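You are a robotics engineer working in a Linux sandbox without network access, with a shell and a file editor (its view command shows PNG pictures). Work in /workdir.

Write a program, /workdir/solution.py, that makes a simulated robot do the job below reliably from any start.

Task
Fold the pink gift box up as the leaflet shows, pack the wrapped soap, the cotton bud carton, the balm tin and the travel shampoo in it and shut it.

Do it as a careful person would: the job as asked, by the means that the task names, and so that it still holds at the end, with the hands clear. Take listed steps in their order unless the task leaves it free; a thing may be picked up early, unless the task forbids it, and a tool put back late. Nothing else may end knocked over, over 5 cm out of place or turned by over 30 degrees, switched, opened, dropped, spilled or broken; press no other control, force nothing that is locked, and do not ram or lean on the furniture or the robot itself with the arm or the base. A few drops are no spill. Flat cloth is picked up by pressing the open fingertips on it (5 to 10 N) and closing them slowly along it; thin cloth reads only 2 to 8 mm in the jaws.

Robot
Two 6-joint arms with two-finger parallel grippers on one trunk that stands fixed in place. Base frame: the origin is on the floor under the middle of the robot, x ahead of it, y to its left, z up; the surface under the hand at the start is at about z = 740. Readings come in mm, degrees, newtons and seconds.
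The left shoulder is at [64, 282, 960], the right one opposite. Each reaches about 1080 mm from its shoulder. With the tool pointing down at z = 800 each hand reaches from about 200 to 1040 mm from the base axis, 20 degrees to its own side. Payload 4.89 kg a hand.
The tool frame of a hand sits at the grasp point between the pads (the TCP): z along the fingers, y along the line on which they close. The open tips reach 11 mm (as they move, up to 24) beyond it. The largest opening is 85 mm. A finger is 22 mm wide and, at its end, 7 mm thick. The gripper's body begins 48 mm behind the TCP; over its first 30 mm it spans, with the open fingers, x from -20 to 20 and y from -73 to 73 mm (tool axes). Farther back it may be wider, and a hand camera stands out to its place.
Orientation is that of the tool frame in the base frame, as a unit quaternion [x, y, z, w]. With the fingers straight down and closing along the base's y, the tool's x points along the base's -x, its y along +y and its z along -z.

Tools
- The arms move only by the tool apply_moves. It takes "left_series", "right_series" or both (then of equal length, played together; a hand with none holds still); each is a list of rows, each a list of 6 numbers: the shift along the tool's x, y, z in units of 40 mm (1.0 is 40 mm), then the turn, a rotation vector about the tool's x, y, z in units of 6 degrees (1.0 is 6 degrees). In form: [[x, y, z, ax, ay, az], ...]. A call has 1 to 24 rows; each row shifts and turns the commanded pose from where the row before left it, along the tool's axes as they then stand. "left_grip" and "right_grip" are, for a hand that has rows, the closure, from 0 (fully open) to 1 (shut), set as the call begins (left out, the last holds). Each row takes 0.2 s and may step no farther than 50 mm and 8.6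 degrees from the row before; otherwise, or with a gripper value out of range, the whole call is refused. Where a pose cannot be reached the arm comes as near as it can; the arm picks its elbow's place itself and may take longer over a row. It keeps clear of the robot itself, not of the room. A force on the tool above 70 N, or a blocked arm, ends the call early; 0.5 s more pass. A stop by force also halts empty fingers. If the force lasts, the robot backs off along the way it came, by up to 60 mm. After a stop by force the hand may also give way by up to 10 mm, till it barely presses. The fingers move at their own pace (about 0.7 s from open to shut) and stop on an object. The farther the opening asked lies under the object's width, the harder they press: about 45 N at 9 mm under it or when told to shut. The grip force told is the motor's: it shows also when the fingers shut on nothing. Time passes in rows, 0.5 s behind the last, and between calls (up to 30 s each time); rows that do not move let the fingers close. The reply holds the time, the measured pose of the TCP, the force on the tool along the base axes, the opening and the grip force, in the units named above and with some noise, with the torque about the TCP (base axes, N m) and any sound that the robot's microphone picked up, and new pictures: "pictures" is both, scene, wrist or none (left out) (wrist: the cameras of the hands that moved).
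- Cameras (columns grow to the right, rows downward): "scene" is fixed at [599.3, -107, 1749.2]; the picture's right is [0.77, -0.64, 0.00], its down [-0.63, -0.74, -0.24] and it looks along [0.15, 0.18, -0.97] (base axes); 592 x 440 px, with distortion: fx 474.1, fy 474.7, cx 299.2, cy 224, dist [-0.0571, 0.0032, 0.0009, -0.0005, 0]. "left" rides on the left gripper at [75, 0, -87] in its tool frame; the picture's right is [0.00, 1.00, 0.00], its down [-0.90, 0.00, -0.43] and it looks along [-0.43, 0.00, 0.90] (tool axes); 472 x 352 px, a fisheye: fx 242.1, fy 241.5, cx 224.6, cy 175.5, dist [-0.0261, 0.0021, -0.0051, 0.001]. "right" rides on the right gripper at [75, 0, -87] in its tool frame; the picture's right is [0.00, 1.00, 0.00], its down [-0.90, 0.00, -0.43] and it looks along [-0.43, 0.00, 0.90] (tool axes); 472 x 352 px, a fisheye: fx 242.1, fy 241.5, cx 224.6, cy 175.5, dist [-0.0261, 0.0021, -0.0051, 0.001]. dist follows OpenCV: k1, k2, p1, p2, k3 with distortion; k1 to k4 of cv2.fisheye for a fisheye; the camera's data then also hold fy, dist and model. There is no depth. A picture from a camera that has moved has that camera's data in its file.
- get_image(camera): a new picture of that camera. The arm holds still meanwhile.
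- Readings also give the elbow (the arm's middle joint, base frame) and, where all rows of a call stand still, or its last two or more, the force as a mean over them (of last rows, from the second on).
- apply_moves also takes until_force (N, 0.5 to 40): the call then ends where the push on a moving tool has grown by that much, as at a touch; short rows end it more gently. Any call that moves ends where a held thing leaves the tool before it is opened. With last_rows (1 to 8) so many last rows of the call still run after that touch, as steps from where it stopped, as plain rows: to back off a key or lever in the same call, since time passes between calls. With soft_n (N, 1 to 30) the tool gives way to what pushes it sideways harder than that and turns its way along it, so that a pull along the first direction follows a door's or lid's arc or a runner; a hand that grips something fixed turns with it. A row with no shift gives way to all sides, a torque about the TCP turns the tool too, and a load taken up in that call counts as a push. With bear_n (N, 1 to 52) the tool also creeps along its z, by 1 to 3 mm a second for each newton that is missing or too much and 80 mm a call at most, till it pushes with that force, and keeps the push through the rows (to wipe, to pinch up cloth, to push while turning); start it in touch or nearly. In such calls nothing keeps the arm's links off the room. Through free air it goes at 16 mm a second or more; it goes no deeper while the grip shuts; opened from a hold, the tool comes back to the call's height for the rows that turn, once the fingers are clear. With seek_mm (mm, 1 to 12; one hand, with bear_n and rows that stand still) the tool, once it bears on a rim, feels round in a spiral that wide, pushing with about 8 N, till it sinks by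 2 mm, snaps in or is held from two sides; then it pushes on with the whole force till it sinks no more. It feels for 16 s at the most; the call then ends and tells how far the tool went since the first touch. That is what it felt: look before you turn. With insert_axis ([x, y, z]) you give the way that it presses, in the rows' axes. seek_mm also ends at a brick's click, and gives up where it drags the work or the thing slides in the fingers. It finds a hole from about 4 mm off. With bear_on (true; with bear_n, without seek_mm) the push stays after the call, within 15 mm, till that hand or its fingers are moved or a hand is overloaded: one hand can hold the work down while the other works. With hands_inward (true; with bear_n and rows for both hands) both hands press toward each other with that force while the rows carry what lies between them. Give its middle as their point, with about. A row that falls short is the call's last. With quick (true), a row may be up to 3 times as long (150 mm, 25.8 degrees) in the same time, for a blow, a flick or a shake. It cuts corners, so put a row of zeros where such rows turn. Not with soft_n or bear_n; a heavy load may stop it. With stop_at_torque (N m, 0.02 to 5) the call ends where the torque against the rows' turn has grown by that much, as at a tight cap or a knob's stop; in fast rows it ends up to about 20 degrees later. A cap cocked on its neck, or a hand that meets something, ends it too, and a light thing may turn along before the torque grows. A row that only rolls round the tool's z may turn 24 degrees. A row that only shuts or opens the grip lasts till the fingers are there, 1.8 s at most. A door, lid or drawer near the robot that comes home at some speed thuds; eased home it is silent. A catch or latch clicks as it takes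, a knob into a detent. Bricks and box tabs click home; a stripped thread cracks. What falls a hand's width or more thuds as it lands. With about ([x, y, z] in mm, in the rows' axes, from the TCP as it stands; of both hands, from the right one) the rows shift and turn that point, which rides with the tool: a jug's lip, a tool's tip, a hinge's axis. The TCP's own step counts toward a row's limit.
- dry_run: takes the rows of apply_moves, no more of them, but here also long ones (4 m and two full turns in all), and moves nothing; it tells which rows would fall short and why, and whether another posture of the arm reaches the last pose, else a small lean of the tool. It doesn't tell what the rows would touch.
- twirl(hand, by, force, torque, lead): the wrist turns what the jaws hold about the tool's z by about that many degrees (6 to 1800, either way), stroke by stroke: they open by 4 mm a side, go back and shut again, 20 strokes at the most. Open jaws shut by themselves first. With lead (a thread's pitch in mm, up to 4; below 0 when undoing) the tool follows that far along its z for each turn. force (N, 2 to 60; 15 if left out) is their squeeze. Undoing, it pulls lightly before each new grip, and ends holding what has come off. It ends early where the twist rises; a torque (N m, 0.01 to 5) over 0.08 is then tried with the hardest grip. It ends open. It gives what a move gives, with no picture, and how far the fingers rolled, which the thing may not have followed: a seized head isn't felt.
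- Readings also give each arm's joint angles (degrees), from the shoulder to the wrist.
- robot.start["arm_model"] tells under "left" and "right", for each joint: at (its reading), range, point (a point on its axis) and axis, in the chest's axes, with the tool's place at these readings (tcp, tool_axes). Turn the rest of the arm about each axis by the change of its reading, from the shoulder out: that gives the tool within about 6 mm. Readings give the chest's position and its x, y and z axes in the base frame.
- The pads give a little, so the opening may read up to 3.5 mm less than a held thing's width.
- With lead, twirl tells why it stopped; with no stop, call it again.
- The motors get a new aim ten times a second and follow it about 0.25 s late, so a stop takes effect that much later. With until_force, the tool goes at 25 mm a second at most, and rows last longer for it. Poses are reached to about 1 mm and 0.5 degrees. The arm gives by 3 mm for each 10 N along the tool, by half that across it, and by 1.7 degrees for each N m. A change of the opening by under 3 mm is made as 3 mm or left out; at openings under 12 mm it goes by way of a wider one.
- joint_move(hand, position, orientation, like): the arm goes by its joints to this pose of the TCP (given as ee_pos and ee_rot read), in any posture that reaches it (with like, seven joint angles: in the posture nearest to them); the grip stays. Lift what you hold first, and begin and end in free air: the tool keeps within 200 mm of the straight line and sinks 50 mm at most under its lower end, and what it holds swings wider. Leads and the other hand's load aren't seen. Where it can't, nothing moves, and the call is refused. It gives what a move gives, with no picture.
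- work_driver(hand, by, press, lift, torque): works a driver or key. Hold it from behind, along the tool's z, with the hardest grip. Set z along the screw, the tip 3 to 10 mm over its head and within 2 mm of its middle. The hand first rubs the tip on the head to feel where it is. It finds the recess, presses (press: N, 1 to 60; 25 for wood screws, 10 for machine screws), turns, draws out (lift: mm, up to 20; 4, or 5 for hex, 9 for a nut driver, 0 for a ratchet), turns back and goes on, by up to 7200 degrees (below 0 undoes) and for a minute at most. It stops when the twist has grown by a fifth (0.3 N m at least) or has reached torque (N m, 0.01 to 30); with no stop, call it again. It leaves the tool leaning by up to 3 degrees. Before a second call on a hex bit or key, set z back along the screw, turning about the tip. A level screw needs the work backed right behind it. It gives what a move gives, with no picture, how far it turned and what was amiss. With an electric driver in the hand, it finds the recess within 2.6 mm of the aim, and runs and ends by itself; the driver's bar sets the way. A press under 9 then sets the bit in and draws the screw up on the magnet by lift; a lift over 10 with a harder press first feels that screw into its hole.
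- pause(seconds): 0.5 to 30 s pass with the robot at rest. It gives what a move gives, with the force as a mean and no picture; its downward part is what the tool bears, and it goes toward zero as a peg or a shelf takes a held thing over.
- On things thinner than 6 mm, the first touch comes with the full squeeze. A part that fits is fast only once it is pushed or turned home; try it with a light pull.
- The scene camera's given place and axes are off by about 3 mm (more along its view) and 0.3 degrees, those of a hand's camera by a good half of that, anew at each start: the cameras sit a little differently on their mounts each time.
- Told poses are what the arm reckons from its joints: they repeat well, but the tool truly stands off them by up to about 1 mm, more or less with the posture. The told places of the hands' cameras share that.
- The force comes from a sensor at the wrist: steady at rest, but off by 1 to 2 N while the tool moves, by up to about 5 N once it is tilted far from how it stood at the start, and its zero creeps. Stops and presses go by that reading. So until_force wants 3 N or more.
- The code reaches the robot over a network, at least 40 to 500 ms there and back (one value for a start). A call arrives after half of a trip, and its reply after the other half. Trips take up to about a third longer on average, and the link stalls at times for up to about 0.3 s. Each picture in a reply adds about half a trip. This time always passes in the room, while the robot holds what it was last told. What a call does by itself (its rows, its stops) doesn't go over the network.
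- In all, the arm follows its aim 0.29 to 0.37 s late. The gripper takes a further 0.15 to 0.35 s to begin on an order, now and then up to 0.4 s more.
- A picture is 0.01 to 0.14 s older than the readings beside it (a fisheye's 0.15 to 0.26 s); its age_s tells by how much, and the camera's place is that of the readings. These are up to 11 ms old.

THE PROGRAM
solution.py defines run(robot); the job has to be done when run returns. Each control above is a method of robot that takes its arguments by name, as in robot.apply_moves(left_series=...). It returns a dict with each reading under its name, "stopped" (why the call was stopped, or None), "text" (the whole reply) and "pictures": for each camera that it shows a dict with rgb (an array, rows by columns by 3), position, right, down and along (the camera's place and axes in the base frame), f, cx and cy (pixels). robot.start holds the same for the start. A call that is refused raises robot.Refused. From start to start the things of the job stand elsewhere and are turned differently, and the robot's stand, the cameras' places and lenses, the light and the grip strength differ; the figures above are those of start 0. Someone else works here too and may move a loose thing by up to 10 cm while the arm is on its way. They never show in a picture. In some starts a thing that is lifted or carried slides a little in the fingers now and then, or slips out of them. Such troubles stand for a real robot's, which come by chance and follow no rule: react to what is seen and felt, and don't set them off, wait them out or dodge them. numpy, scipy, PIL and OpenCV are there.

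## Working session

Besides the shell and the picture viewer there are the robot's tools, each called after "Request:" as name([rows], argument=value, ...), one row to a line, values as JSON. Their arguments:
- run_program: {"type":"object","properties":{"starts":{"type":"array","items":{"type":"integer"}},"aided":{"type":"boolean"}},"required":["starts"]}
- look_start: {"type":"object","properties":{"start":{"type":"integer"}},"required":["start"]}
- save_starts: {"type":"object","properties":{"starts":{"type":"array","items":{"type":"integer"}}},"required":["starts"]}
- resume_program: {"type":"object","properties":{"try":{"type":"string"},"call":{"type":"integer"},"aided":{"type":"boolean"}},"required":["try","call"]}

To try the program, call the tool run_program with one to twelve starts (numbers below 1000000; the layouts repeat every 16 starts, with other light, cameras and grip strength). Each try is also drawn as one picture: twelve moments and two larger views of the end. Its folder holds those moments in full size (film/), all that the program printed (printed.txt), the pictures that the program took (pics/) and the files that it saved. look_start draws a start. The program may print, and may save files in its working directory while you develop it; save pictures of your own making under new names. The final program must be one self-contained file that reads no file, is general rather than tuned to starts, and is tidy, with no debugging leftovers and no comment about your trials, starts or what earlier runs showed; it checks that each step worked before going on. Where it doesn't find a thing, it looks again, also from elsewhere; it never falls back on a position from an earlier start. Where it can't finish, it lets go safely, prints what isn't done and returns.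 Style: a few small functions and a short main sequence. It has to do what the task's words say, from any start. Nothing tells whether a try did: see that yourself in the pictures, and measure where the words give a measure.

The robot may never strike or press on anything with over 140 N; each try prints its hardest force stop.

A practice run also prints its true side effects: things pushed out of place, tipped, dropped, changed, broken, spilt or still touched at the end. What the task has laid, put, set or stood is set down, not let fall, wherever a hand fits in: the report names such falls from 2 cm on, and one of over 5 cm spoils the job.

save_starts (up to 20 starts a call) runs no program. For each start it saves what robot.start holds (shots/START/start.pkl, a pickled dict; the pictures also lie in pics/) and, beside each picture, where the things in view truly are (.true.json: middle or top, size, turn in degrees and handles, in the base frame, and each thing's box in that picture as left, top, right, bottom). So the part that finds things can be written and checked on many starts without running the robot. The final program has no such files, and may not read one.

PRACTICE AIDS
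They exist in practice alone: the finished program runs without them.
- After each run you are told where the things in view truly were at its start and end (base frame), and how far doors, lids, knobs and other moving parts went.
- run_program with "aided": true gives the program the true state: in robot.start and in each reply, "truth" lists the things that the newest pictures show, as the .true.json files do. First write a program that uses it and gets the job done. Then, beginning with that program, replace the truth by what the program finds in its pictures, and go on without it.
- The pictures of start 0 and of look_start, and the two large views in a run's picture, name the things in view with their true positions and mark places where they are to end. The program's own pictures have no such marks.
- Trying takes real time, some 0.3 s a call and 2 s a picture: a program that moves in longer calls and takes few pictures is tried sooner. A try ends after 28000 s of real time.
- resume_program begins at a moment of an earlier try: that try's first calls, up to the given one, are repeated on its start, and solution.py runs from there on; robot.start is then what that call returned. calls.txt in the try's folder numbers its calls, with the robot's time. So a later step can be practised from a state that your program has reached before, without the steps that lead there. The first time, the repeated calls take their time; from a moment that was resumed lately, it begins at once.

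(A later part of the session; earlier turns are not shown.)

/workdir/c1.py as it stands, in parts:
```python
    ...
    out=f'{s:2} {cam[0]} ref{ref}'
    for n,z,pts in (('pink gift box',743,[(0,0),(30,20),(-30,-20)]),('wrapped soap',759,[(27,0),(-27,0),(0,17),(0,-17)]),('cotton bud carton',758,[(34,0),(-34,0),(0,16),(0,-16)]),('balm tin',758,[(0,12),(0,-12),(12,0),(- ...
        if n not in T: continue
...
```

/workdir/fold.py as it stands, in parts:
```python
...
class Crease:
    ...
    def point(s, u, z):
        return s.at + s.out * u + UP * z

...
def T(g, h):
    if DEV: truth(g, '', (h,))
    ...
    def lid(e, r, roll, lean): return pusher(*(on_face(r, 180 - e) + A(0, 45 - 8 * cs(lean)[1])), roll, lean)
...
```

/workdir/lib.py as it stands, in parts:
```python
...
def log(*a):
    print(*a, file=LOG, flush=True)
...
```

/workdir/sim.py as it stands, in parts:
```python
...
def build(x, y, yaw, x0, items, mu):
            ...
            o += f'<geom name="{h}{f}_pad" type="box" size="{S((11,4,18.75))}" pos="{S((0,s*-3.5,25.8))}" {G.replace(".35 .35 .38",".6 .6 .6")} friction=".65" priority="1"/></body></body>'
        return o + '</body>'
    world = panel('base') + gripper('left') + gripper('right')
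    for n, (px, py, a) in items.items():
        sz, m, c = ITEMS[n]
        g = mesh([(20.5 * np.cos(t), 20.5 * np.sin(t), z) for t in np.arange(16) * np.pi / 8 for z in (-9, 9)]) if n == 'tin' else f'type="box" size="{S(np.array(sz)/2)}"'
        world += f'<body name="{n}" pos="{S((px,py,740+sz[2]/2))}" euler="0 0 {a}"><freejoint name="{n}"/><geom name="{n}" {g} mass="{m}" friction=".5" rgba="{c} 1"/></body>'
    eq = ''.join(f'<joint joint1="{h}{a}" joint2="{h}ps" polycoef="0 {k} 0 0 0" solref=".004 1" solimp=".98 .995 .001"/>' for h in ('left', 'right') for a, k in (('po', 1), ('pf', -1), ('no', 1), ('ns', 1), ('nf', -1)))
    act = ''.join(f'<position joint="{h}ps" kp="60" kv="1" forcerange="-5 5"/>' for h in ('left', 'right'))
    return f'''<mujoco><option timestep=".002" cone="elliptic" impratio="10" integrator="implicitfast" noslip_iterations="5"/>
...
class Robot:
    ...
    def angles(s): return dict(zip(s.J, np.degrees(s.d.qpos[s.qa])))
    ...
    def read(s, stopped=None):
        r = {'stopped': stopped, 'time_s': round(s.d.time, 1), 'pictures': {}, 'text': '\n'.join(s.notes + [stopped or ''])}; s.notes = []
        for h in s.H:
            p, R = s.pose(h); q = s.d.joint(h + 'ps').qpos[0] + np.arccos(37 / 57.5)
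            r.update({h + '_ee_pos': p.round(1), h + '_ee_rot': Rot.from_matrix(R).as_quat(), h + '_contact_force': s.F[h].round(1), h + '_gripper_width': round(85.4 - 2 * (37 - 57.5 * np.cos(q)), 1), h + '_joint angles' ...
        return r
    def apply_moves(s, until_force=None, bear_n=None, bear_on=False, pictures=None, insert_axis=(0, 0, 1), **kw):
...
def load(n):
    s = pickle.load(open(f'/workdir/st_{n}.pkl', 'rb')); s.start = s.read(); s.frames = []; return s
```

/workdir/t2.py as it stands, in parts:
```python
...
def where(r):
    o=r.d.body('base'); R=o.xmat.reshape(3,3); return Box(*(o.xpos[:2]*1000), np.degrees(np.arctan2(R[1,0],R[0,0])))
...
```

View /workdir/v/w1.png

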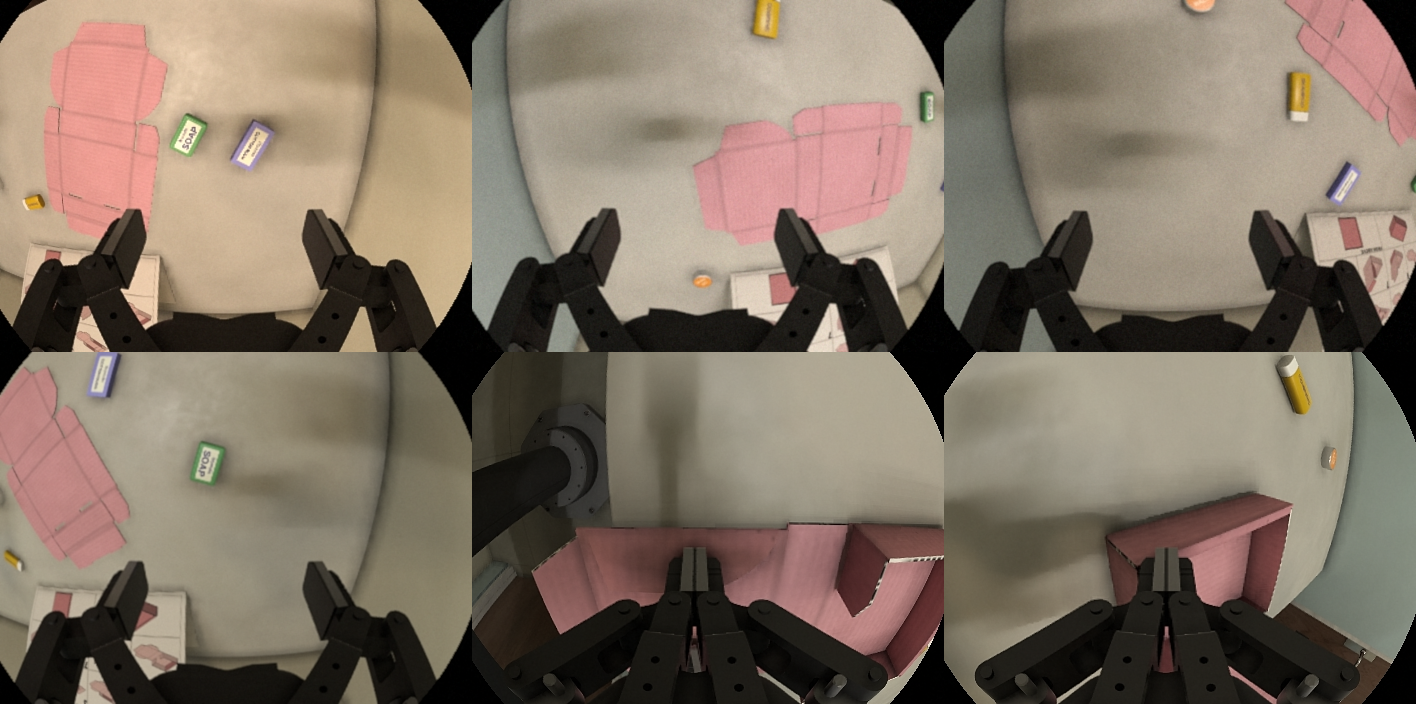

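```bash
cd /workdir; mkdir -p src; cat > src/a_base.py <<'E'
"""Folds the pink gift box as the leaflet shows, packs the four gifts in it and shuts it.

Units are mm, degrees and newtons. The box frame has its origin on the table under the middle of
the base panel, Y toward the lid and Z up; side +1 lies at +X. The box is worked at a station by
the table's near edge with its lid toward the robot, so that a finger can get under the lid.
Card springs back, so each crease is bent past the angle that it is to keep.
"""
from collections import namedtuple

import cv2
import numpy as np
from scipy.optimize import minimize
from scipy.spatial.transform import Rotation

TABLE = 740
HANDS = ('left', 'right')
HAND_AT = {1: 'left', -1: 'right'}
UP = np.array([0., 0., 1.])
CLEAR = 125       # fingertip height for moves over the open tray
HALF_CARD = 1.45  # half the card's thickness
HALF_FINGER = 11  # half a finger's width


class Unfinished(Exception):
    """The job cannot be carried on."""


# ---------------------------------------------------------------- geometry

def vec(*values):
    return np.array(values, float)


def cs(angle):
    return vec(np.cos(np.radians(angle)), np.sin(np.radians(angle)))


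def wrap(angle, period=360):
    return (angle + period / 2) % period - period / 2


def turn(axis, angle):
    return cv2.Rodrigues(np.radians(angle) * np.asarray(axis, float))[0]


def hand(camera, lean=0, toward=None):
    """Fingers down, the camera at this azimuth, the wrist leaning toward an azimuth."""
    toward = camera if toward is None else toward
    return turn([*cs(toward + 90), 0], lean) @ turn(UP, camera) @ np.diag([1., -1., -1.])


def reach(opening):
    """How far the fingertips stand beyond the tool's centre point."""
    return np.interp(opening, (0, 17, 43, 64, 85), (23.8, 24.3, 22.1, 18.2, 10.9))


def over(pose, height):
    """The same pose with shut fingertips at this height above the table."""
    return vec(*pose[0][:2], TABLE + reach(0) + height), pose[1]


def raised(pose, by):
    return pose[0] + UP * by, pose[1]


class Frame:
    """A place on the table, turned about the vertical."""

    def __init__(self, x, y, yaw):
        self.xy, self.yaw = vec(x, y), yaw
        self.origin, self.axes = vec(x, y, TABLE), turn(UP, yaw)

    def world(self, points):
        return self.origin + np.asarray(points, float) @ self.axes.T

    def local(self, points):
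        return (points - self.origin) @ self.axes

    def tip(self, point, attitude, opening=0):
        """The tool pose that puts the middle of the fingertips at a point of this frame."""
        return self.world(point - attitude[:, 2] * reach(opening)), self.axes @ attitude


WORLD = Frame(0, 0, 0)


def panel(parent, pivot, crease, outline):
    corners = np.array(outline, float)
    rim = np.linspace(corners, np.roll(corners, -1, 0), 3, endpoint=False, axis=1).reshape(-1, 2)
    faces = [np.column_stack([rim, np.full(len(rim), z)]) for z in (0, 2 * HALF_CARD)]
    return parent, vec(*pivot, HALF_CARD), vec(*crease, 0), np.array(faces)


def strip(half, near, far):
    return [(-half, near), (half, near), (half, far), (-half, far)]


def side_panels(s):
    def mirror(*outline):
        return [(s * x, y) for x, y in outline]

    def ear(e, end):
        return panel(('side', s), (0, 66 * e), (e, 0), mirror(
            (83.5, 66 * e), (124.5, 66 * e), (124.5, (end - 20) * e), (113.5, end * e), (83.5, end * e)))

    return {
        ('side', s): panel('base', (81.5 * s, 0), (0, -s),
                           mirror((81.5, -66), (126.5, -66), (126.5, 66), (81.5, 66))),
        ('back ear', s): ear(1, 118.5),
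        ('front ear', s): ear(-1, 123.5),
        ('wing', s): panel('lid', (77 * s, 0), (0, -s),
                           mirror((77, 120), (88, 124), (100, 137), (113.3, 161), (113.3, 221), (77, 235))),
    }


PANELS = {
    'base': panel(None, (0, 0), (1, 0), strip(81.5, -69.2, 69.1)),
    'front': panel('base', (0, -69.2), (-1, 0), strip(81.5, -69.2, -114.2)),
    'rim': panel('front', (0, -114.2), (-1, 0), strip(78, -114.2, -121.1)),
    'inner': panel('rim', (0, -121.1), (-1, 0), strip(78, -121.1, -164.5)),
    'back': panel('base', (0, 69.1), (1, 0), strip(81.5, 69.1, 114.1)),
    'lid': panel('back', (0, 114.1), (1, 0), strip(77, 114.1, 242.1)),
    'flap': panel('lid', (0, 242.1), (1, 0), [(71.5, 242.1), (60, 279), (-60, 279), (-71.5, 242.1)]),
    **side_panels(1), **side_panels(-1),
}


class Box(Frame):
    """The box's place and the angles of its creases."""

    def __init__(self, x, y, yaw, angles=None):
        super().__init__(x, y, yaw)
        self.angles = {**dict.fromkeys(PANELS, 0), **(angles or {})}

    def faces(self):
        """The outlines of both faces of every panel, in the robot's frame."""
        placed, outlines = {None: (self.axes, self.origin)}, []
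        for name, (parent, pivot, crease, faces) in PANELS.items():
            axes, origin = placed[parent]
            bent = axes @ turn(crease, self.angles[name])
            placed[name] = bent, origin + (axes - bent) @ pivot
            outlines.extend(faces @ bent.T + placed[name][1])
        return outlines


# ---------------------------------------------------------------- arms

class Arms:
    """Leads the hands through tool poses (position, axes) given in the robot's frame."""

    def __init__(self, robot):
        self.robot, self.reply = robot, robot.start
        self.aim = {h: self.pose(h) for h in HANDS}

    def pose(self, h):
        return np.array(self.reply[h + '_ee_pos']), Rotation.from_quat(self.reply[h + '_ee_rot']).as_matrix()

    def force(self, h):
        return np.array(self.reply[h + '_contact_force'])

    def opening(self, h):
        return self.reply[h + '_gripper_width']

    def pause(self, seconds):
        self.reply = self.robot.pause(seconds=seconds)

    def cut(self, ways, mm):
        """Cuts the hands' ways, side by side, into steps that are short enough for a row."""
        at, steps = self.aim, []
        for i in range(max(map(len, ways.values()))):
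            to = {h: way[min(i, len(way) - 1)] for h, way in ways.items()}
            shift = {h: to[h][0] - at[h][0] for h in ways}
            spin = {h: Rotation.from_matrix(at[h][1].T @ to[h][1]).as_rotvec(degrees=True) for h in ways}
            size = max(max(np.linalg.norm(shift[h]) / mm, np.linalg.norm(spin[h]) / 7) for h in ways)
            count = max(1, int(np.ceil(size - 1e-6)))
            steps += [{h: (at[h][0] + shift[h] * k / count, at[h][1] @ turn(spin[h], k / count)) for h in ways}
                      for k in range(1, count + 1)]
            at = to
        return steps

    def rows(self, h, steps):
        poses = [self.aim[h]] + [step[h] for step in steps]
        return [[*map(float, axes.T @ (q - p) / 40),
                 *map(float, Rotation.from_matrix(axes.T @ later).as_rotvec(degrees=True) / 6)]
                for (p, axes), (q, later) in zip(poses, poses[1:])]

    def go(self, ways, mm=40, opening=None, **options):
        """Moves each hand through its pose or list of poses. Tells whether a touch ended the move."""
        ways = {h: [way] if isinstance(way, tuple) else way for h, way in ways.items()}
        if opening is not None:
            options.update({h + '_grip': float(1 - opening / 85) for h in ways})
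        steps = self.cut(ways, mm)
        for first in range(0, len(steps), 24):
            part = steps[first:first + 24]
            self.reply = self.robot.apply_moves(**{h + '_series': self.rows(h, part) for h in ways}, **options)
            self.aim = {**self.aim, **part[-1]}
            short = max(np.linalg.norm(self.pose(h)[0] - self.aim[h][0]) for h in ways) > 25
            if self.reply['stopped'] or short:
                self.aim.update({h: self.pose(h) for h in ways})
                if self.reply['stopped'] and 'until_force' in options:
                    return True
                raise Interrupted(self.reply['stopped'] or 'a hand could not reach its place')
        return False

    def rise(self, *hands, height=CLEAR):
        """Lifts hands straight up into free air, where they stand exactly at their aim."""
        self.go({h: over(self.aim[h], height) for h in hands})
        for h in hands:
            if np.linalg.norm(self.pose(h)[0] - self.aim[h][0]) > 1.8:
                self.aim[h] = self.pose(h)

    def touch(self, h, pose, depth=10):
        """Feels downward for what lies at about this pose."""
        self.go({h: raised(pose, 6)}, mm=20)
        if not self.go({h: raised(pose, -depth)}, mm=3, until_force=4):
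            raise Interrupted('a finger found nothing to press on')

    def hold(self, h, pose, force):
        """Presses down at this pose and keeps pressing while the other hand works."""
        self.touch(h, pose)
        self.go({h: [raised(self.aim[h], -force / 3.5)] * 4}, mm=5, bear_n=force, bear_on=True,
                insert_axis=(self.aim[h][1].T @ -UP).tolist())

    def look(self, *hands):
        """Views from the scene camera and from the cameras of these hands."""
        self.pause(.5)
        return [View(self.robot.get_image(camera=c)['pictures'][c]) for c in ('scene', *hands)]


class Interrupted(Unfinished):
    """A move did not end as planned; the step may be tried again."""


E
cat > src/b_see.py <<'E'
# ---------------------------------------------------------------- seeing

# hue, tint: the range of hues and the least strength of its colour. coloured: the length of the
# coloured part. drop, home: where it is lowered into the tray and where it is set down.
Gift = namedtuple('Gift', 'length width height coloured hue tint lengthwise drop home')
GIFTS = {
    'wrapped soap': Gift(62, 40, 19, 62, (130, 190), .12, 90, (30, 10), (37, 24)),
    'cotton bud carton': Gift(76, 38, 18, 76, (252, 290), .15, 0, (-32, 12), (-29, 12)),
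    'balm tin': Gift(41, 41, 18, 41, (48, 71), .35, 90, (5, -28), (37, -31.5)),
    'travel shampoo': Gift(70, 34, 19, 56, (73, 95), .35, 0, (-32, -18), (-29, -18)),
}


class View:
    """A picture whose redness, yellowness and lightness are measured against the table's."""

    def __init__(self, picture):
        self.camera = picture
        smooth = cv2.GaussianBlur(picture['rgb'].astype(np.float32), (0, 0), .7)
        r, g, b = np.log(smooth + 4).transpose(2, 0, 1)
        self.colour = np.dstack([r - g, (r + g) / 2 - b, (r + g + b) / 3])
        ground = self.from_above(0, np.arange(450, 950, 10), np.arange(-480, 480, 10)).reshape(-1, 3)
        ground = ground[ground[:, 2] > np.nanpercentile(ground[:, 2], 80) - .5]
        self.colour -= np.median(ground[ground[:, 0] < np.percentile(ground[:, 0], 25) + .1], axis=0)
        pink = pinkness(self.colour) * np.clip(self.colour[..., 2] + 1.3, .25, 1)
        self.pink = cv2.resize(pink, None, fx=2, fy=2)

    def project(self, points):
        c = self.camera
        x, y, z = ((points - np.array(c['position'])) @ np.array(c[k]) for k in ('right', 'down', 'along'))
        k = c.get('dist', np.zeros(5))
        if c.get('model') == 'fisheye':
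            r = np.hypot(x, y) + 1e-9
            t = np.minimum(np.arctan2(r, z), 1.5)
            scale = t * np.polyval([*k[3::-1], 1], t * t) / r
            u, v = x * scale, y * scale
        else:
            x, y = (np.clip(a / np.maximum(z, 1), -1.6, 1.6) for a in (x, y))
            r2 = x * x + y * y
            scale = np.polyval([k[4], k[1], k[0], 1], r2)
            u = x * scale + 2 * k[2] * x * y + k[3] * (r2 + 2 * x * x)
            v = y * scale + 2 * k[3] * x * y + k[2] * (r2 + 2 * y * y)
        return np.stack([c['cx'] + c['f'] * u, c['cy'] + c.get('fy', c['f']) * v], -1)

    def from_above(self, height, xs, ys):
        """The colours on a level grid: rows by y, columns by x, nan outside the picture."""
        grid = np.dstack(np.broadcast_arrays(xs[None], ys[:, None], TABLE + height))
        return cv2.remap(self.colour, self.project(grid).astype(np.float32), None, cv2.INTER_LINEAR,
                         borderValue=(np.nan,) * 3)

    def cover(self, outlines):
        """How much more pink than other colour lies within these outlines."""
        mask = np.zeros(self.pink.shape, np.uint8)
        pixels = np.round((self.project(np.vstack(outlines)) * 2 + .5) * 16).astype(np.int32)
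        for polygon in np.split(pixels, np.cumsum([len(o) for o in outlines])[:-1]):
            cv2.fillPoly(mask, [polygon], 1, shift=4)
        return cv2.mean(self.pink, mask)[0] * cv2.countNonZero(mask)


def pinkness(colour):
    """From -1 for any other colour to 1 for the card's."""
    return np.clip((colour[..., 0] - np.maximum(colour[..., 1], .14)) / .1, -1, 1)


def fit_box(views, guess, creases=(), stride=16):
    """Moves the box, and bends these creases, till its outline covers the pink best."""
    def model(values):
        return Box(values[0], values[1], values[2] / 3, {**guess.angles, **dict(zip(creases, values[3:]))})

    def misfit(values):
        outlines = model(values).faces()
        return 2 * np.abs(values - start)[3:].sum() - sum(view.cover(outlines) for view in views)

    values = start = vec(*guess.xy, guess.yaw * 3, *(guess.angles[name] for name in creases))
    for size in (stride, 4):
        simplex = values + size * np.eye(len(start) + 1, len(start), -1)
        best = minimize(misfit, values, method='Nelder-Mead',
                        options={'initial_simplex': simplex, 'xatol': size / 16, 'fatol': np.inf})
        values = best.x
    return best.fun, model(values)


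def find_blank(views):
    """The flat blank, wherever it lies and however it is turned."""
    xs, ys = np.arange(100, 1200, 5), np.arange(-600, 600, 5)
    pink = np.any([pinkness(view.from_above(3, xs, ys)) > 0 for view in views], axis=0)
    depth = cv2.distanceTransform(pink.astype(np.uint8), cv2.DIST_L2, 3) * 5
    if depth.max() < 60:
        return None
    rows, columns = np.nonzero(depth > 45)
    middle = vec(xs[columns].mean(), ys[rows].mean())
    guesses = [Box(*middle - 50 * cs(yaw + 90), yaw) for yaw in range(0, 360, 15)]
    guesses.sort(key=lambda box: -sum(view.cover(box.faces()) for view in views))
    return min((fit_box(views, box) for box in guesses[:4]), key=lambda fit: fit[0])[1]


def find_table_edge(views):
    """The x at which the dark floor gives way to the table."""
    xs, ys = np.arange(150, 620.), np.arange(-400, 400, 4)
    length = 0
    for view in views:
        colour = view.from_above(0, xs, ys)
        near, far = colour[:, :-8], colour[:, 8:]
        step = far[..., 2] - near[..., 2]
        length += 4 * np.where((step > .3) & (far[..., 2] > -.6) & (far[..., 0] < .14), step, 0).sum(axis=0)
    return xs[4:-4][length > .7 * length.max()].mean() if length.max() > 80 else None


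def gift_outlines(view, gift, xs, ys, base):
    """Outlines on the grid of the patches that have this gift's colour and could be its footprint."""
    def patches(height):
        colour = view.from_above(height, xs, ys)
        hue = np.degrees(np.arctan2(colour[..., 1], colour[..., 0])) % 360
        strong = (np.hypot(colour[..., 0], colour[..., 1]) > gift.tint) & (colour[..., 2] > -1.1)
        mask = (strong & (hue > gift.hue[0]) & (hue < gift.hue[1])).astype(np.uint8)
        mask = cv2.morphologyEx(mask, cv2.MORPH_CLOSE, np.ones((7, 7)))
        for contour in cv2.findContours(mask, cv2.RETR_EXTERNAL, cv2.CHAIN_APPROX_SIMPLE)[0]:
            cv2.fillConvexPoly(mask, cv2.convexHull(contour), 1)
        return mask

    mask = patches(base + gift.height)
    if gift.length > gift.width:
        mask &= patches(base)
    return cv2.findContours(mask, cv2.RETR_EXTERNAL, cv2.CHAIN_APPROX_SIMPLE)[0]


def sightings(view, gift, xs, ys, base):
    """Places where the view shows this gift, each with a measure of doubt."""
    cell = xs[1] - xs[0]
    for contour in gift_outlines(view, gift, xs, ys, base):
        (column, row), sides, yaw = cv2.minAreaRect(contour)
        width, length = (np.sort(sides) + 1) * cell
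        wrong = np.hypot(length - gift.coloured, width - gift.width)
        if wrong < 16:
            place = Frame(xs[0] + column * cell, ys[0] + row * cell, yaw + 90 * (sides[0] < sides[1]))
            distance = np.linalg.norm(place.origin - view.camera['position'])
            yield wrong + distance / 40, with_cap(view, gift, place, base)


def with_cap(view, gift, place, base):
    """The whole gift's place, where a white cap stands on one end of the coloured part."""
    def whiteness(end):
        x, y = place.xy + end * gift.length / 2 * cs(place.yaw)
        colour = view.from_above(base + gift.height - 3, x + np.arange(-3, 4), y + np.arange(-3, 4))
        return np.nan_to_num(colour[..., 2] - colour[..., 1]).mean()

    end = max((1, -1), key=whiteness)
    return Frame(*place.xy + end * (gift.length - gift.coloured) / 2 * cs(place.yaw), place.yaw)


def find_gift(views, name, near=None, radius=150, base=0):
    """The gift's place, sought near a point or else on the whole table, or None."""
    if near is None:
        xs, ys = np.arange(250, 1150, 2), np.arange(-580, 580, 2)
    else:
        xs, ys = (middle + np.arange(-radius, radius) for middle in near)
    found = [s for view in views for s in sightings(view, GIFTS[name], xs, ys, base)]
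    return min(found, key=lambda s: s[0])[1] if found else None


E
cat > tv1.py <<'E'
import time, pickle, json, sys
exec(open('src/a_base.py').read()+open('src/b_see.py').read())
np.set_printoptions(precision=1, suppress=True, linewidth=220)
for s in map(int, sys.argv[1:] or range(16)):
    st=pickle.load(open(f'shots/{s}/start.pkl','rb')); T={}
    for c in st['pictures']: T.update({t['name']:t for t in json.load(open(f'shots/{s}/pics/000_{c}.true.json'))['things']})
    t0=time.time(); V=[View(p) for p in st['pictures'].values()]
    b=find_blank(V); t=T['pink gift box']; t1=time.time()
    out=f"{s:2} z{t['foot_top_z'][0]:.0f} edge {find_table_edge(V[:1])} {find_table_edge(V[1:])} box {vec(*b.xy-t['centre'][:2], wrap(b.yaw-t['yaw']))} {t1-t0:.1f}s"
    for n in GIFTS:
        g=find_gift(V,n); t=T.get(n)
        out+=f" {n.split()[-1][:3]}"+(str(vec(*g.xy-t['centre'][:2], wrap(g.yaw-t['yaw']-90*(n[0]=='t'),180)*(n[0]!='b')).round().astype(int)) if g and t else f' {g and g.xy} {t and t["centre"]}')
    print(out, f'{time.time()-t1:.1f}s', flush=True)
E
python3 tv1.py
```

```text
 0 z740 edge 448.5 445.0 box [-0.9 -1.  -0.3] 0.7s soa[-2 -2 -1] car[-1 -2  1] tin[-1 -1  0] sha[-2 -4  0] 0.5s
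 1 z740 edge 450.5 443.5 box [ 1.3  0.7 -0.3] 0.6s soa[-2 -2  5] car[-2 -3  0] tin[ 0 -3  0] sha[-1 -1 -2] 0.4s
 2 z740 edge 301.5 293.0 box [-0.9 -1.6  0.4] 0.6s soa[-2  1  3] car[-3  2 -1] tin[-3 -1  0] sha[-3 -3  8] 0.4s
 3 z740 edge 442.5 447.0 box [ 0.4 -0.4  0.5] 0.6s soa[ 6 -3  0] car[ 8 -4  2] tin[ 6 -5  0] sha[  6 -10  -2] 0.4s
 4 z740 edge 336.0 346.5 box [-3.  -1.7  0.7] 0.6s soa[-4 -2  0] car[-6 -7  0] tin[-1 -2  0] sha[ 2 -2  6] 0.4s
 5 z740 edge 451.5 445.0 box [-0.2 -1.4 -0.1] 0.6s soa[-1 -1 -3] car[-2 -4 -4] tin[-2 -5  0] sha[-1 -5  2] 0.4s
 6 z740 edge 349.0 346.5 box [ 0.1 -1.2 -0.1] 0.6s soa[-4 -4 -4] car[-2 -3  0] tin[-1 -1  0] sha[-1  2  1] 0.4s
 7 z740 edge 443.5 445.5 box [-2.7  0.4  0.8] 0.6s soa[-2  1 -4] car[-2 -1  2] tin[ 1 -2  0] sha[ 2 -4  4] 0.3s
 8 z740 edge 345.5 351.0 box [1.3 1.2 0.1] 0.5s soa[2 1 1] car[ 2  4 -2] tin[4 4 0] sha[ 1 -1 -3] 0.4s
 9 z740 edge 398.5 398.5 box [1.5 3.7 0.4] 0.6s soa[3 0 0] car[ 1 -1  0] tin[0 1 0] sha[-1  4  1] 0.4s
10 z740 edge 398.5 397.5 box [-1.3  1.1 -0.2] 0.6s soa[2 1 3] car[1 0 1] tin[ 6 -5  0] sha[-2  4 -3] 0.3s
11 z740 edge 347.5 None box [ 0.4 -1.4  0.4] 0.6s soa[-1  1  1] car[1 0 0] tin[ 2 -1  0] sha[ 0 -1  0] 0.4s
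12 z740 edge 447.5 444.5 box [-0.7  2.   0.7] 0.6s soa[-1 -2  1] car[ 0 -2  0] tin[-3  4  0] sha[-2  3 -1] 0.4s
13 z740 edge 292.5 296.5 box [-2.9  0.7 -0. ] 0.6s soa[-1 -1  8] car[-3 -1 -1] tin[ 0 -5  0] sha[-1 -5  1] 0.3s
14 z740 edge 344.5 340.0 box [-2.  -5.1 -0.1] 0.6s soa[-4 -4  0] car[-4 -3  0] tin[ 1 -1  0] sha[ 2 -2  1] 0.4s
15 z740 edge 446.0 446.5 box [-0.2 -0.8  0.2] 0.6s soa[ 0 -1  5] car[ 1 -1  1] tin[ 0 -1  0] sha[0 0 1] 0.3s
```

```bash
cd /workdir; cat > tv2.py <<'E'
import time, pickle, json, sys
exec(open('src/a_base.py').read()+open('src/b_see.py').read())
np.set_printoptions(precision=1, suppress=True, linewidth=220)
ims=[]
for s in range(16):
    st=pickle.load(open(f'shots/{s}/start.pkl','rb')); out=f'{s:2}'
    for h in HANDS:
        v=View(st['pictures'][h]); p=np.array(st[h+'_ee_pos']); R=Rotation.from_quat(st[h+'_ee_rot']).as_matrix()
        xs=np.arange(-30,30,.25); ys=np.arange(-60,60,.25)
        G=np.dstack(np.broadcast_arrays(xs[:,None],ys[None],10.9))@R.T+p
        im=cv2.remap(v.colour[...,2],v.project(G).astype(np.float32),None,cv2.INTER_LINEAR); ims.append(im[::-2,::2])
        d=im<-.55; res=[]
        for sg in (-1,1):
            col=d[:,(sg*ys>45)&(sg*ys<49)].mean(1); x=xs[np.nonzero(col>.5)[0].max()]
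            row=d[(xs>x-8)&(xs<x-3)].mean(0); y=np.abs(ys[(row>.5)&(sg*ys>25)]).min(); res+=[x,y]
        c=st['pictures'][h]; cp=R.T@(np.array(c['position'])-p)
        out+=f" | {h[0]} x {(res[0]+res[2])/2:5.1f} y {(res[3]-res[1])/2:5.1f} w {res[1]+res[3]:5.1f} skew {res[2]-res[0]:4.1f} cam{cp} f{c['f']:.0f}"
    print(out)
cv2.imwrite('v/tips.png',np.clip(np.exp(np.vstack([np.hstack(ims[i:i+4]) for i in range(0,12,4)]))*170,0,255).astype(np.uint8))
E
python3 tv2.py
```

```text
 0 | l x   8.9 y  -1.4 w  85.2 skew -0.2 cam[ 75.3  -1.  -87.7] f242 | r x   9.1 y  -1.6 w  85.2 skew -0.2 cam[ 75.5  -0.3 -88.4] f242
 1 | l x   9.6 y  -1.8 w  86.5 skew  0.2 cam[ 75.2  -0.9 -87.6] f242 | r x   8.6 y  -0.4 w  88.8 skew -0.2 cam[ 75.3  -0.8 -87.9] f242Traceback (most recent call last):
  File "/workdir/tv2.py", line 15, in <module>
    row=d[(xs>x-8)&(xs<x-3)].mean(0); y=np.abs(ys[(row>.5)&(sg*ys>25)]).min(); res+=[x,y]
                                        ~~~~~~~~~~~~~~~~~~~~~~~~~~~~~~~~~~~^^
    return umr_minimum(a, axis, None, out, keepdims, initial, where)
ValueError: zero-size array to reduction operation minimum which has no identity
```

```bash
cd /workdir; sed -i 's/col=d\[:,(sg\*ys>45)&(sg\*ys<49)\].mean(1); x=xs\[np.nonzero(col>.5)\[0\].max()\]/col=d[:,(sg*ys>45)\&(sg*ys<49)].mean(1); x=xs[np.nonzero(col<.5)[0].min()]/; s/d=im<-.55/d=im<-.7/; s/y=np.abs(ys\[(row>.5)&(sg\*ys>25)\]).min()/y=np.abs(ys[(row>.5)\&(sg*ys>25)]).min(initial=99)/' tv2.py; python3 tv2.py | sed 's/cam.*f2.. |/|/; s/cam.*//'
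```

```text
 0 | l x -30.0 y   0.0 w 198.0 skew  0.0 | r x -30.0 y   0.0 w 198.0 skew  0.0 
 1 | l x -30.0 y   0.0 w 198.0 skew  0.0 | r x -30.0 y   0.0 w 198.0 skew  0.0 
 2 | l x -30.0 y   0.0 w 198.0 skew  0.0 | r x -30.0 y   0.0 w 198.0 skew  0.0 
 3 | l x -30.0 y   0.0 w 198.0 skew  0.0 | r x -30.0 y   0.0 w 198.0 skew  0.0 
 4 | l x -30.0 y   0.0 w 198.0 skew  0.0 | r x -30.0 y   0.0 w 198.0 skew  0.0 
 5 | l x -30.0 y   0.0 w 198.0 skew  0.0 | r x -30.0 y   0.0 w 198.0 skew  0.0 
 6 | l x -30.0 y   0.0 w 198.0 skew  0.0 | r x -30.0 y   0.0 w 198.0 skew  0.0 
 7 | l x -30.0 y   0.0 w 198.0 skew  0.0 | r x -30.0 y   0.0 w 198.0 skew  0.0 
 8 | l x -30.0 y   0.0 w 198.0 skew  0.0 | r x -30.0 y   0.0 w 198.0 skew  0.0 
 9 | l x -30.0 y   0.0 w 198.0 skew  0.0 | r x -30.0 y   0.0 w 198.0 skew  0.0 
10 | l x -30.0 y   0.0 w 198.0 skew  0.0 | r x -30.0 y   0.0 w 198.0 skew  0.0 
11 | l x -30.0 y   0.0 w 198.0 skew  0.0 | r x -30.0 y   0.0 w 198.0 skew  0.0 
12 | l x -30.0 y   0.0 w 198.0 skew  0.0 | r x -30.0 y   0.0 w 198.0 skew  0.0 
13 | l x -30.0 y   0.0 w 198.0 skew  0.0 | r x -30.0 y   0.0 w 198.0 skew  0.0 
14 | l x -30.0 y   0.0 w 198.0 skew  0.0 | r x -30.0 y   0.0 w 198.0 skew  0.0 
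15 | l x -30.0 y   0.0 w 198.0 skew  0.0 | r x -30.0 y   0.0 w 198.0 skew  0.0 /workdir/tv2.py:15: RuntimeWarning: Mean of empty slice.
  row=d[(xs>x-8)&(xs<x-3)].mean(0); y=np.abs(ys[(row>.5)&(sg*ys>25)]).min(initial=99); res+=[x,y]
numpy/_core/_methods.py:136: RuntimeWarning: invalid value encountered in divide
  ret = um.true_divide(
```

```bash
cd /workdir; sed -i 's/x=xs\[np.nonzero(col<.5)\[0\].min()\]/x=xs[np.nonzero((col<.5)\&(xs>0))[0].min()]/' tv2.py; python3 tv2.py | sed -E 's/ f2[0-9]+//g; s/  +/ /g'
```

```text
 0 | l x 8.8 y -1.4 w 85.8 skew -0.5 cam[ 75.3 -1. -87.7] | r x 9.1 y -1.6 w 85.8 skew -0.8 cam[ 75.5 -0.3 -88.4]
 1 | l x 9.8 y -1.6 w 86.8 skew 0.0 cam[ 75.2 -0.9 -87.6] | r x 8.6 y -0.4 w 89.2 skew -0.2 cam[ 75.3 -0.8 -87.9]
 2 | l x 9.9 y 0.9 w 87.8 skew 0.2 cam[ 75.5 0.7 -87.8] | r x 8.8 y -0.4 w 86.8 skew -0.5 cam[ 75.1 1.4 -88. ]
 3 | l x 5.5 y -2.0 w 88.5 skew 0.0 cam[ 74.1 -0.2 -87.5] | r x 5.6 y -1.1 w 90.8 skew 0.2 cam[ 73.9 -0.4 -88. ]
 4 | l x 12.4 y -1.5 w 80.5 skew -1.8 cam[ 75.7 -0.6 -87.2] | r x 9.0 y -0.6 w 84.2 skew -0.5 cam[ 75.3 -0.8 -88. ]
 5 | l x 8.5 y -1.0 w 84.5 skew 0.0 cam[ 75.2 -0.9 -87.7] | r x 4.8 y -4.1 w 87.2 skew 9.0 cam[ 75.2 -0.9 -88.3]
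 6 | l x 10.6 y -1.1 w 83.8 skew 0.2 cam[ 75.4 0.6 -87.7] | r x 8.6 y 0.8 w 85.5 skew -0.2 cam[ 75.1 0.9 -88.2]
 7 | l x 10.9 y -0.1 w 86.2 skew 0.2 cam[ 75.9 -1.1 -87.6] | r x 8.0 y -0.5 w 87.0 skew 0.0 cam[ 75.8 -0.7 -88.5]
 8 | l x 6.9 y 1.1 w 84.2 skew 0.2 cam[ 74.3 -0.5 -87.6] | r x 7.0 y 0.6 w 86.2 skew 0.0 cam[ 74.2 -0.4 -87.9]
 9 | l x 7.8 y 0.4 w 85.8 skew 0.0 cam[ 74.1 0.7 -87.7] | r x 9.4 y 1.5 w 84.5 skew -0.8 cam[ 73.7 0.5 -87.9]
10 | l x 8.1 y 1.0 w 87.5 skew 0.2 cam[ 75.8 0. -87.5] | r x 8.0 y 2.8 w 87.0 skew 0.5 cam[ 76.1 0.4 -88.3]
11 | l x 8.4 y 0.9 w 85.2 skew 2.2 cam[ 76. 0.5 -88.1] | r x 7.8 y -0.2 w 84.0 skew -0.5 cam[ 75.8 1.2 -88.3]
12 | l x 8.9 y -9.2 w 70.5 skew 0.2 cam[ 75.5 -1.1 -87.5] | r x 6.1 y 2.2 w 89.5 skew -6.2 cam[ 75.9 -1.2 -88. ]
13 | l x 11.4 y -0.6 w 85.2 skew -0.2 cam[ 76.2 -0.2 -87.8] | r x 6.5 y 0.4 w 90.8 skew -0.5 cam[ 76.1 -0.1 -88.2]
14 | l x 10.0 y -0.4 w 88.2 skew -0.5 cam[ 75.8 -0.2 -87.3] | r x 8.4 y -0.1 w 87.2 skew -0.2 cam[ 76.2 0.4 -87.8]
15 | l x 9.2 y -0.5 w 85.5 skew 0.0 cam[ 76. 0.3 -87.9] | r x 8.1 y -0.2 w 85.0 skew 0.2 cam[ 75.8 0.6 -88.6]
```

```bash
cd /workdir; cat > tv2.py <<'E'
import time, pickle, json, sys
exec(open('src/a_base.py').read()+open('src/b_see.py').read())
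np.set_printoptions(precision=1, suppress=True, linewidth=220)
def tips(view, pose):
    def dark_length(points):
        pixels = view.project(np.dstack(np.broadcast_arrays(*points, 10.9)) @ pose[1].T + pose[0])
        light = np.exp(cv2.remap(view.colour[..., 2], pixels.astype(np.float32), None, cv2.INTER_LINEAR)).mean(axis=1)
        drop = np.maximum(np.diff(light), 0) ** 3
        return np.average(np.arange(len(drop)) + .5, weights=drop) / 4
    run = np.arange(64)[:, None] / 4
    x = [dark_length((run, s * np.arange(46, 50)[None])) for s in (1, -1)]
    y = [s * (50 - dark_length((np.arange(-2, 2)[None] + np.mean(x) - 5, s * (50 - run)))) for s in (1, -1)]
    return x, y
D=[]
for s in range(16):
    st=pickle.load(open(f'shots/{s}/start.pkl','rb')); out=f'{s:2}'
    for h in HANDS:
        c=dict(st['pictures'][h]); p=np.array(st[h+'_ee_pos']); R=Rotation.from_quat(st[h+'_ee_rot']).as_matrix()
        c['position']=p+R@vec(75,0,-87); x,y=tips(View(c),(p,R)); D.append([np.mean(x),np.mean(y),y[0]-y[1],x[0]-x[1]])
        out+=f' {np.array(D[-1])}'
    print(out)
D=np.array(D); ok=np.abs(D[:,3])<1.5; print(D[ok].mean(0), D[ok].std(0), ok.sum())
E
python3 tv2.py
```

```text
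 0 [ 9.4 -0.4 84.3 -0. ] [ 9.9 -1.4 83.6 -0.2]
 1 [10.2 -0.8 85.5  0. ] [ 9.   0.4 87.6 -0.3]
 2 [10.2  0.1 86.1  0.1] [ 9.9 -1.9 84.9  0.1]
 3 [ 6.9 -1.9 87.2  0. ] [ 7.7 -0.6 89.  -0.2]
 4 [12.4 -1.4 79.  -1. ] [ 9.8  0.1 82.4 -0. ]
 5 [ 9.2 -0.  83.1 -0.2] [10.2 -3.2 85.4 -0.3]
 6 [10.8 -1.7 82.4 -0.5] [ 9.7 -0.2 83.8  0. ]
 7 [10.9  1.  84.7  0.2] [ 8.5  0.3 84.8  0.2]
 8 [ 8.5  1.6 82.6 -0.1] [ 8.7  1.1 84.7  0.1]
 9 [ 9.4 -0.2 84.5 -0.1] [11.4  0.8 83.1 -0.4]
10 [ 7.9  1.  86.3  0.1] [ 8.1  2.2 85.1  0.5]
11 [ 9.4  0.5 83.5 -0.1] [ 8.3 -1.4 82.1 -0.4]
12 [ 9.   0.1 85.6  0.4] [ 8.9  3.4 88.1 -0.4]
13 [11.1 -0.4 83.9 -0.2] [ 6.5  0.5 88.8 -0.6]
14 [ 9.5 -0.2 87.1 -0.4] [ 8.1 -0.4 85.7 -0.3]
15 [ 9.1 -0.9 84.1  0. ] [ 8.6 -0.8 82.9  0.1]
[ 9.3 -0.1 84.8 -0.1] [1.2 1.3 2.1 0.3] 32
```

```bash
cd /workdir; grep -n "def run" -A22 runs/010_start1/solution.py | cut -c1-220; head -8 runs/010_start1/log.txt | cut -c1-250; grep -h -i -o "row [0-9].\{0,140\}\|short.\{0,140\}" runs/*/log.txt runs/*/printed.txt | sort | uniq -c | sort -rn | head -8; grep -n "def run" -A8 runs/016_start1/solution.py | cut -c1-220
```

```text
203:def run(robot):
204-    g = Rig(robot); B = Box(762, 54, 109)
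205-    def pair(B, z): return dict(left=B.tip([100, 0, z], hand(0)), right=B.tip([-100, 0, z], hand(180)))
206-    g.go(**pair(B, 100), grip={'left': 1, 'right': 1}); g.go(**pair(B, 8)); g.go(**pair(B, .5), mm=3); g.show('press')
207-    way = [pair(Box(762 + (640 - 762) * k, 54 - 54 * k, 109 - 19 * k), .5) for k in np.linspace(0, 1, 9)[1:]]
208-    g.go(left=[w['left'] for w in way], right=[w['right'] for w in way], mm=20); g.show('dragged')
209-    rise(g, 'left', 'right'); B = seen(g)
210-    W, H = hand(0), hand(180, 20); c = Crease(81.5, 0, 0, 45); h = 'left'
211-    g.go(left=B.tip([145, 0, CLEAR], W), right=B.tip([-50, 0, CLEAR], H))
212-    press(g, B, 'right', (-50, 0), H); g.call('pause', seconds=1); g.show('held'); log(g.last['text'][-400:])
213-    g.go(left=B.tip([144, 0, 8], W)); g.go(left=B.tip([144, 0, -5], W), mm=3, until_force=4)
214-    floor = g.cmd[h][0][2] - 740 - TIP; log(floor)
215-    g.go(left=B.tip([144, 0, floor + 1.2], W)); g.go(left=B.tip([130, 0, floor + 1.2], W), mm=1.5, until_force=4); g.show('edge')
216-    x0 = (B.R.T @ (g.cmd[h][0] - B.o))[0]; log(x0)
217-    def at(a, push, r=45):
218-        c, s = cs(a); return B.tip([x0 - 45 - push + r * c, 0, floor + r * s], W)
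219-    g.go(left=[at(0, -1), at(0, 2)], mm=1.5); g.show('bite')
220-    ax = [float(v) for v in W.T @ A(-1, 0, 0)]
221-    try:
222-        g.go(left=[at(0, 2)] * 4, bear_n=10, insert_axis=ax); g.show('bear'); log(g.last['text'][-400:])
223-        for a in (5, 10):
224-            g.go(left=[at(a, 2)], mm=1.5, bear_n=10, insert_axis=ax); g.show(a); truth(g, a, ('left',))
225-    except robot.Refused as e:
[3] press | l e[ 0.9 -0.2  2.3] F[-0.9  0.7  5.3] | r e[-0.3  0.6  3.5] F[-1.6 -1.1  7.5]
[4] dragged | l e[1.2 0.6 2.3] F[1.9 0.4 5.9] | r e[2.1 1.  3.3] F[3.4 1.3 6.8]
   T[6] box ([656.0, 3.0, 742.0], 92.0, 0) 
[10] press | r e[0. 0. 0.] F[-6.1 -2.6 21.4]
[11] held | l e[-0.2  0.4 -0.4] F[ 0.  -0.8 -0.1] | r e[0.1 0.  0. ] F[-5.  -2.3 19.1]
2]
right_contact_force: [-5.0, -2.3, 19.1]
right_mean force: [-5.23, -2.18, 19.64]
      3 short: row 3, 4 (row 3: the arm would meet the robot's body; short by 131.0 mm and 0.0 degrees; no clear posture reaches the last pose from here;
      2 row 8 (left hand): the force on the tool changed by as much as was asked; the commanded pose now lies on the row's line, as far along as the tool
      2 row 7 (left hand): the force on the tool changed by as much as was asked; the commanded pose now lies on the row's line, as far along as the tool
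      2 row 6 (left hand): the force on the tool changed by as much as was asked; the commanded pose now lies on the row's line, as far along as the tool
      2 row 5 (left hand): the force on the tool changed by as much as was asked; the commanded pose now lies on the row's line, as far along as the tool
      2 row 12 (left hand): the force on the tool changed by as much as was asked; the commanded pose now lies on the row's line, as far along as the too
      1 short: row 3, 4 (row 3: the arm would meet the robot's body; short by 72.0 mm and 0.0 degrees; another postu
      1 short: row 3, 4 (row 3: the arm would meet the robot's body; short by 59.0 mm and 0.0 degrees; another postu
300:def run(robot):
301-    global DEV
302-    g = Rig(robot); B = Box(663, 4, 92); ALL = ('scene', 'left', 'right')
303-    DEV = True
304-    for x in (510, 550):
305-        C = Box(x, 0, 90)
306-        dry(g, f'{x} flap', 'left', C.tip([130, 200, 170], hand(90, 20, 0)), C.tip([-20, 310, 60], hand(90, 20, 0)), C.tip([-20, 310, -8], hand(90, 20, 0)))
307-        dry(g, f'{x} back', 'right', C.tip([-150, 200, 170], hand(90)), C.tip([-90, 260, 100], hand(0, 45, 180)), C.tip([-50, 260, -32], hand(0, 45, 180)))
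308-        dry(g, f'{x} shut', 'right', C.tip([-150, 100, 190], hand(135)), C.tip([-25, 280, 190], hand(90)), C.tip([-25, 280, 40], hand(90)))
```

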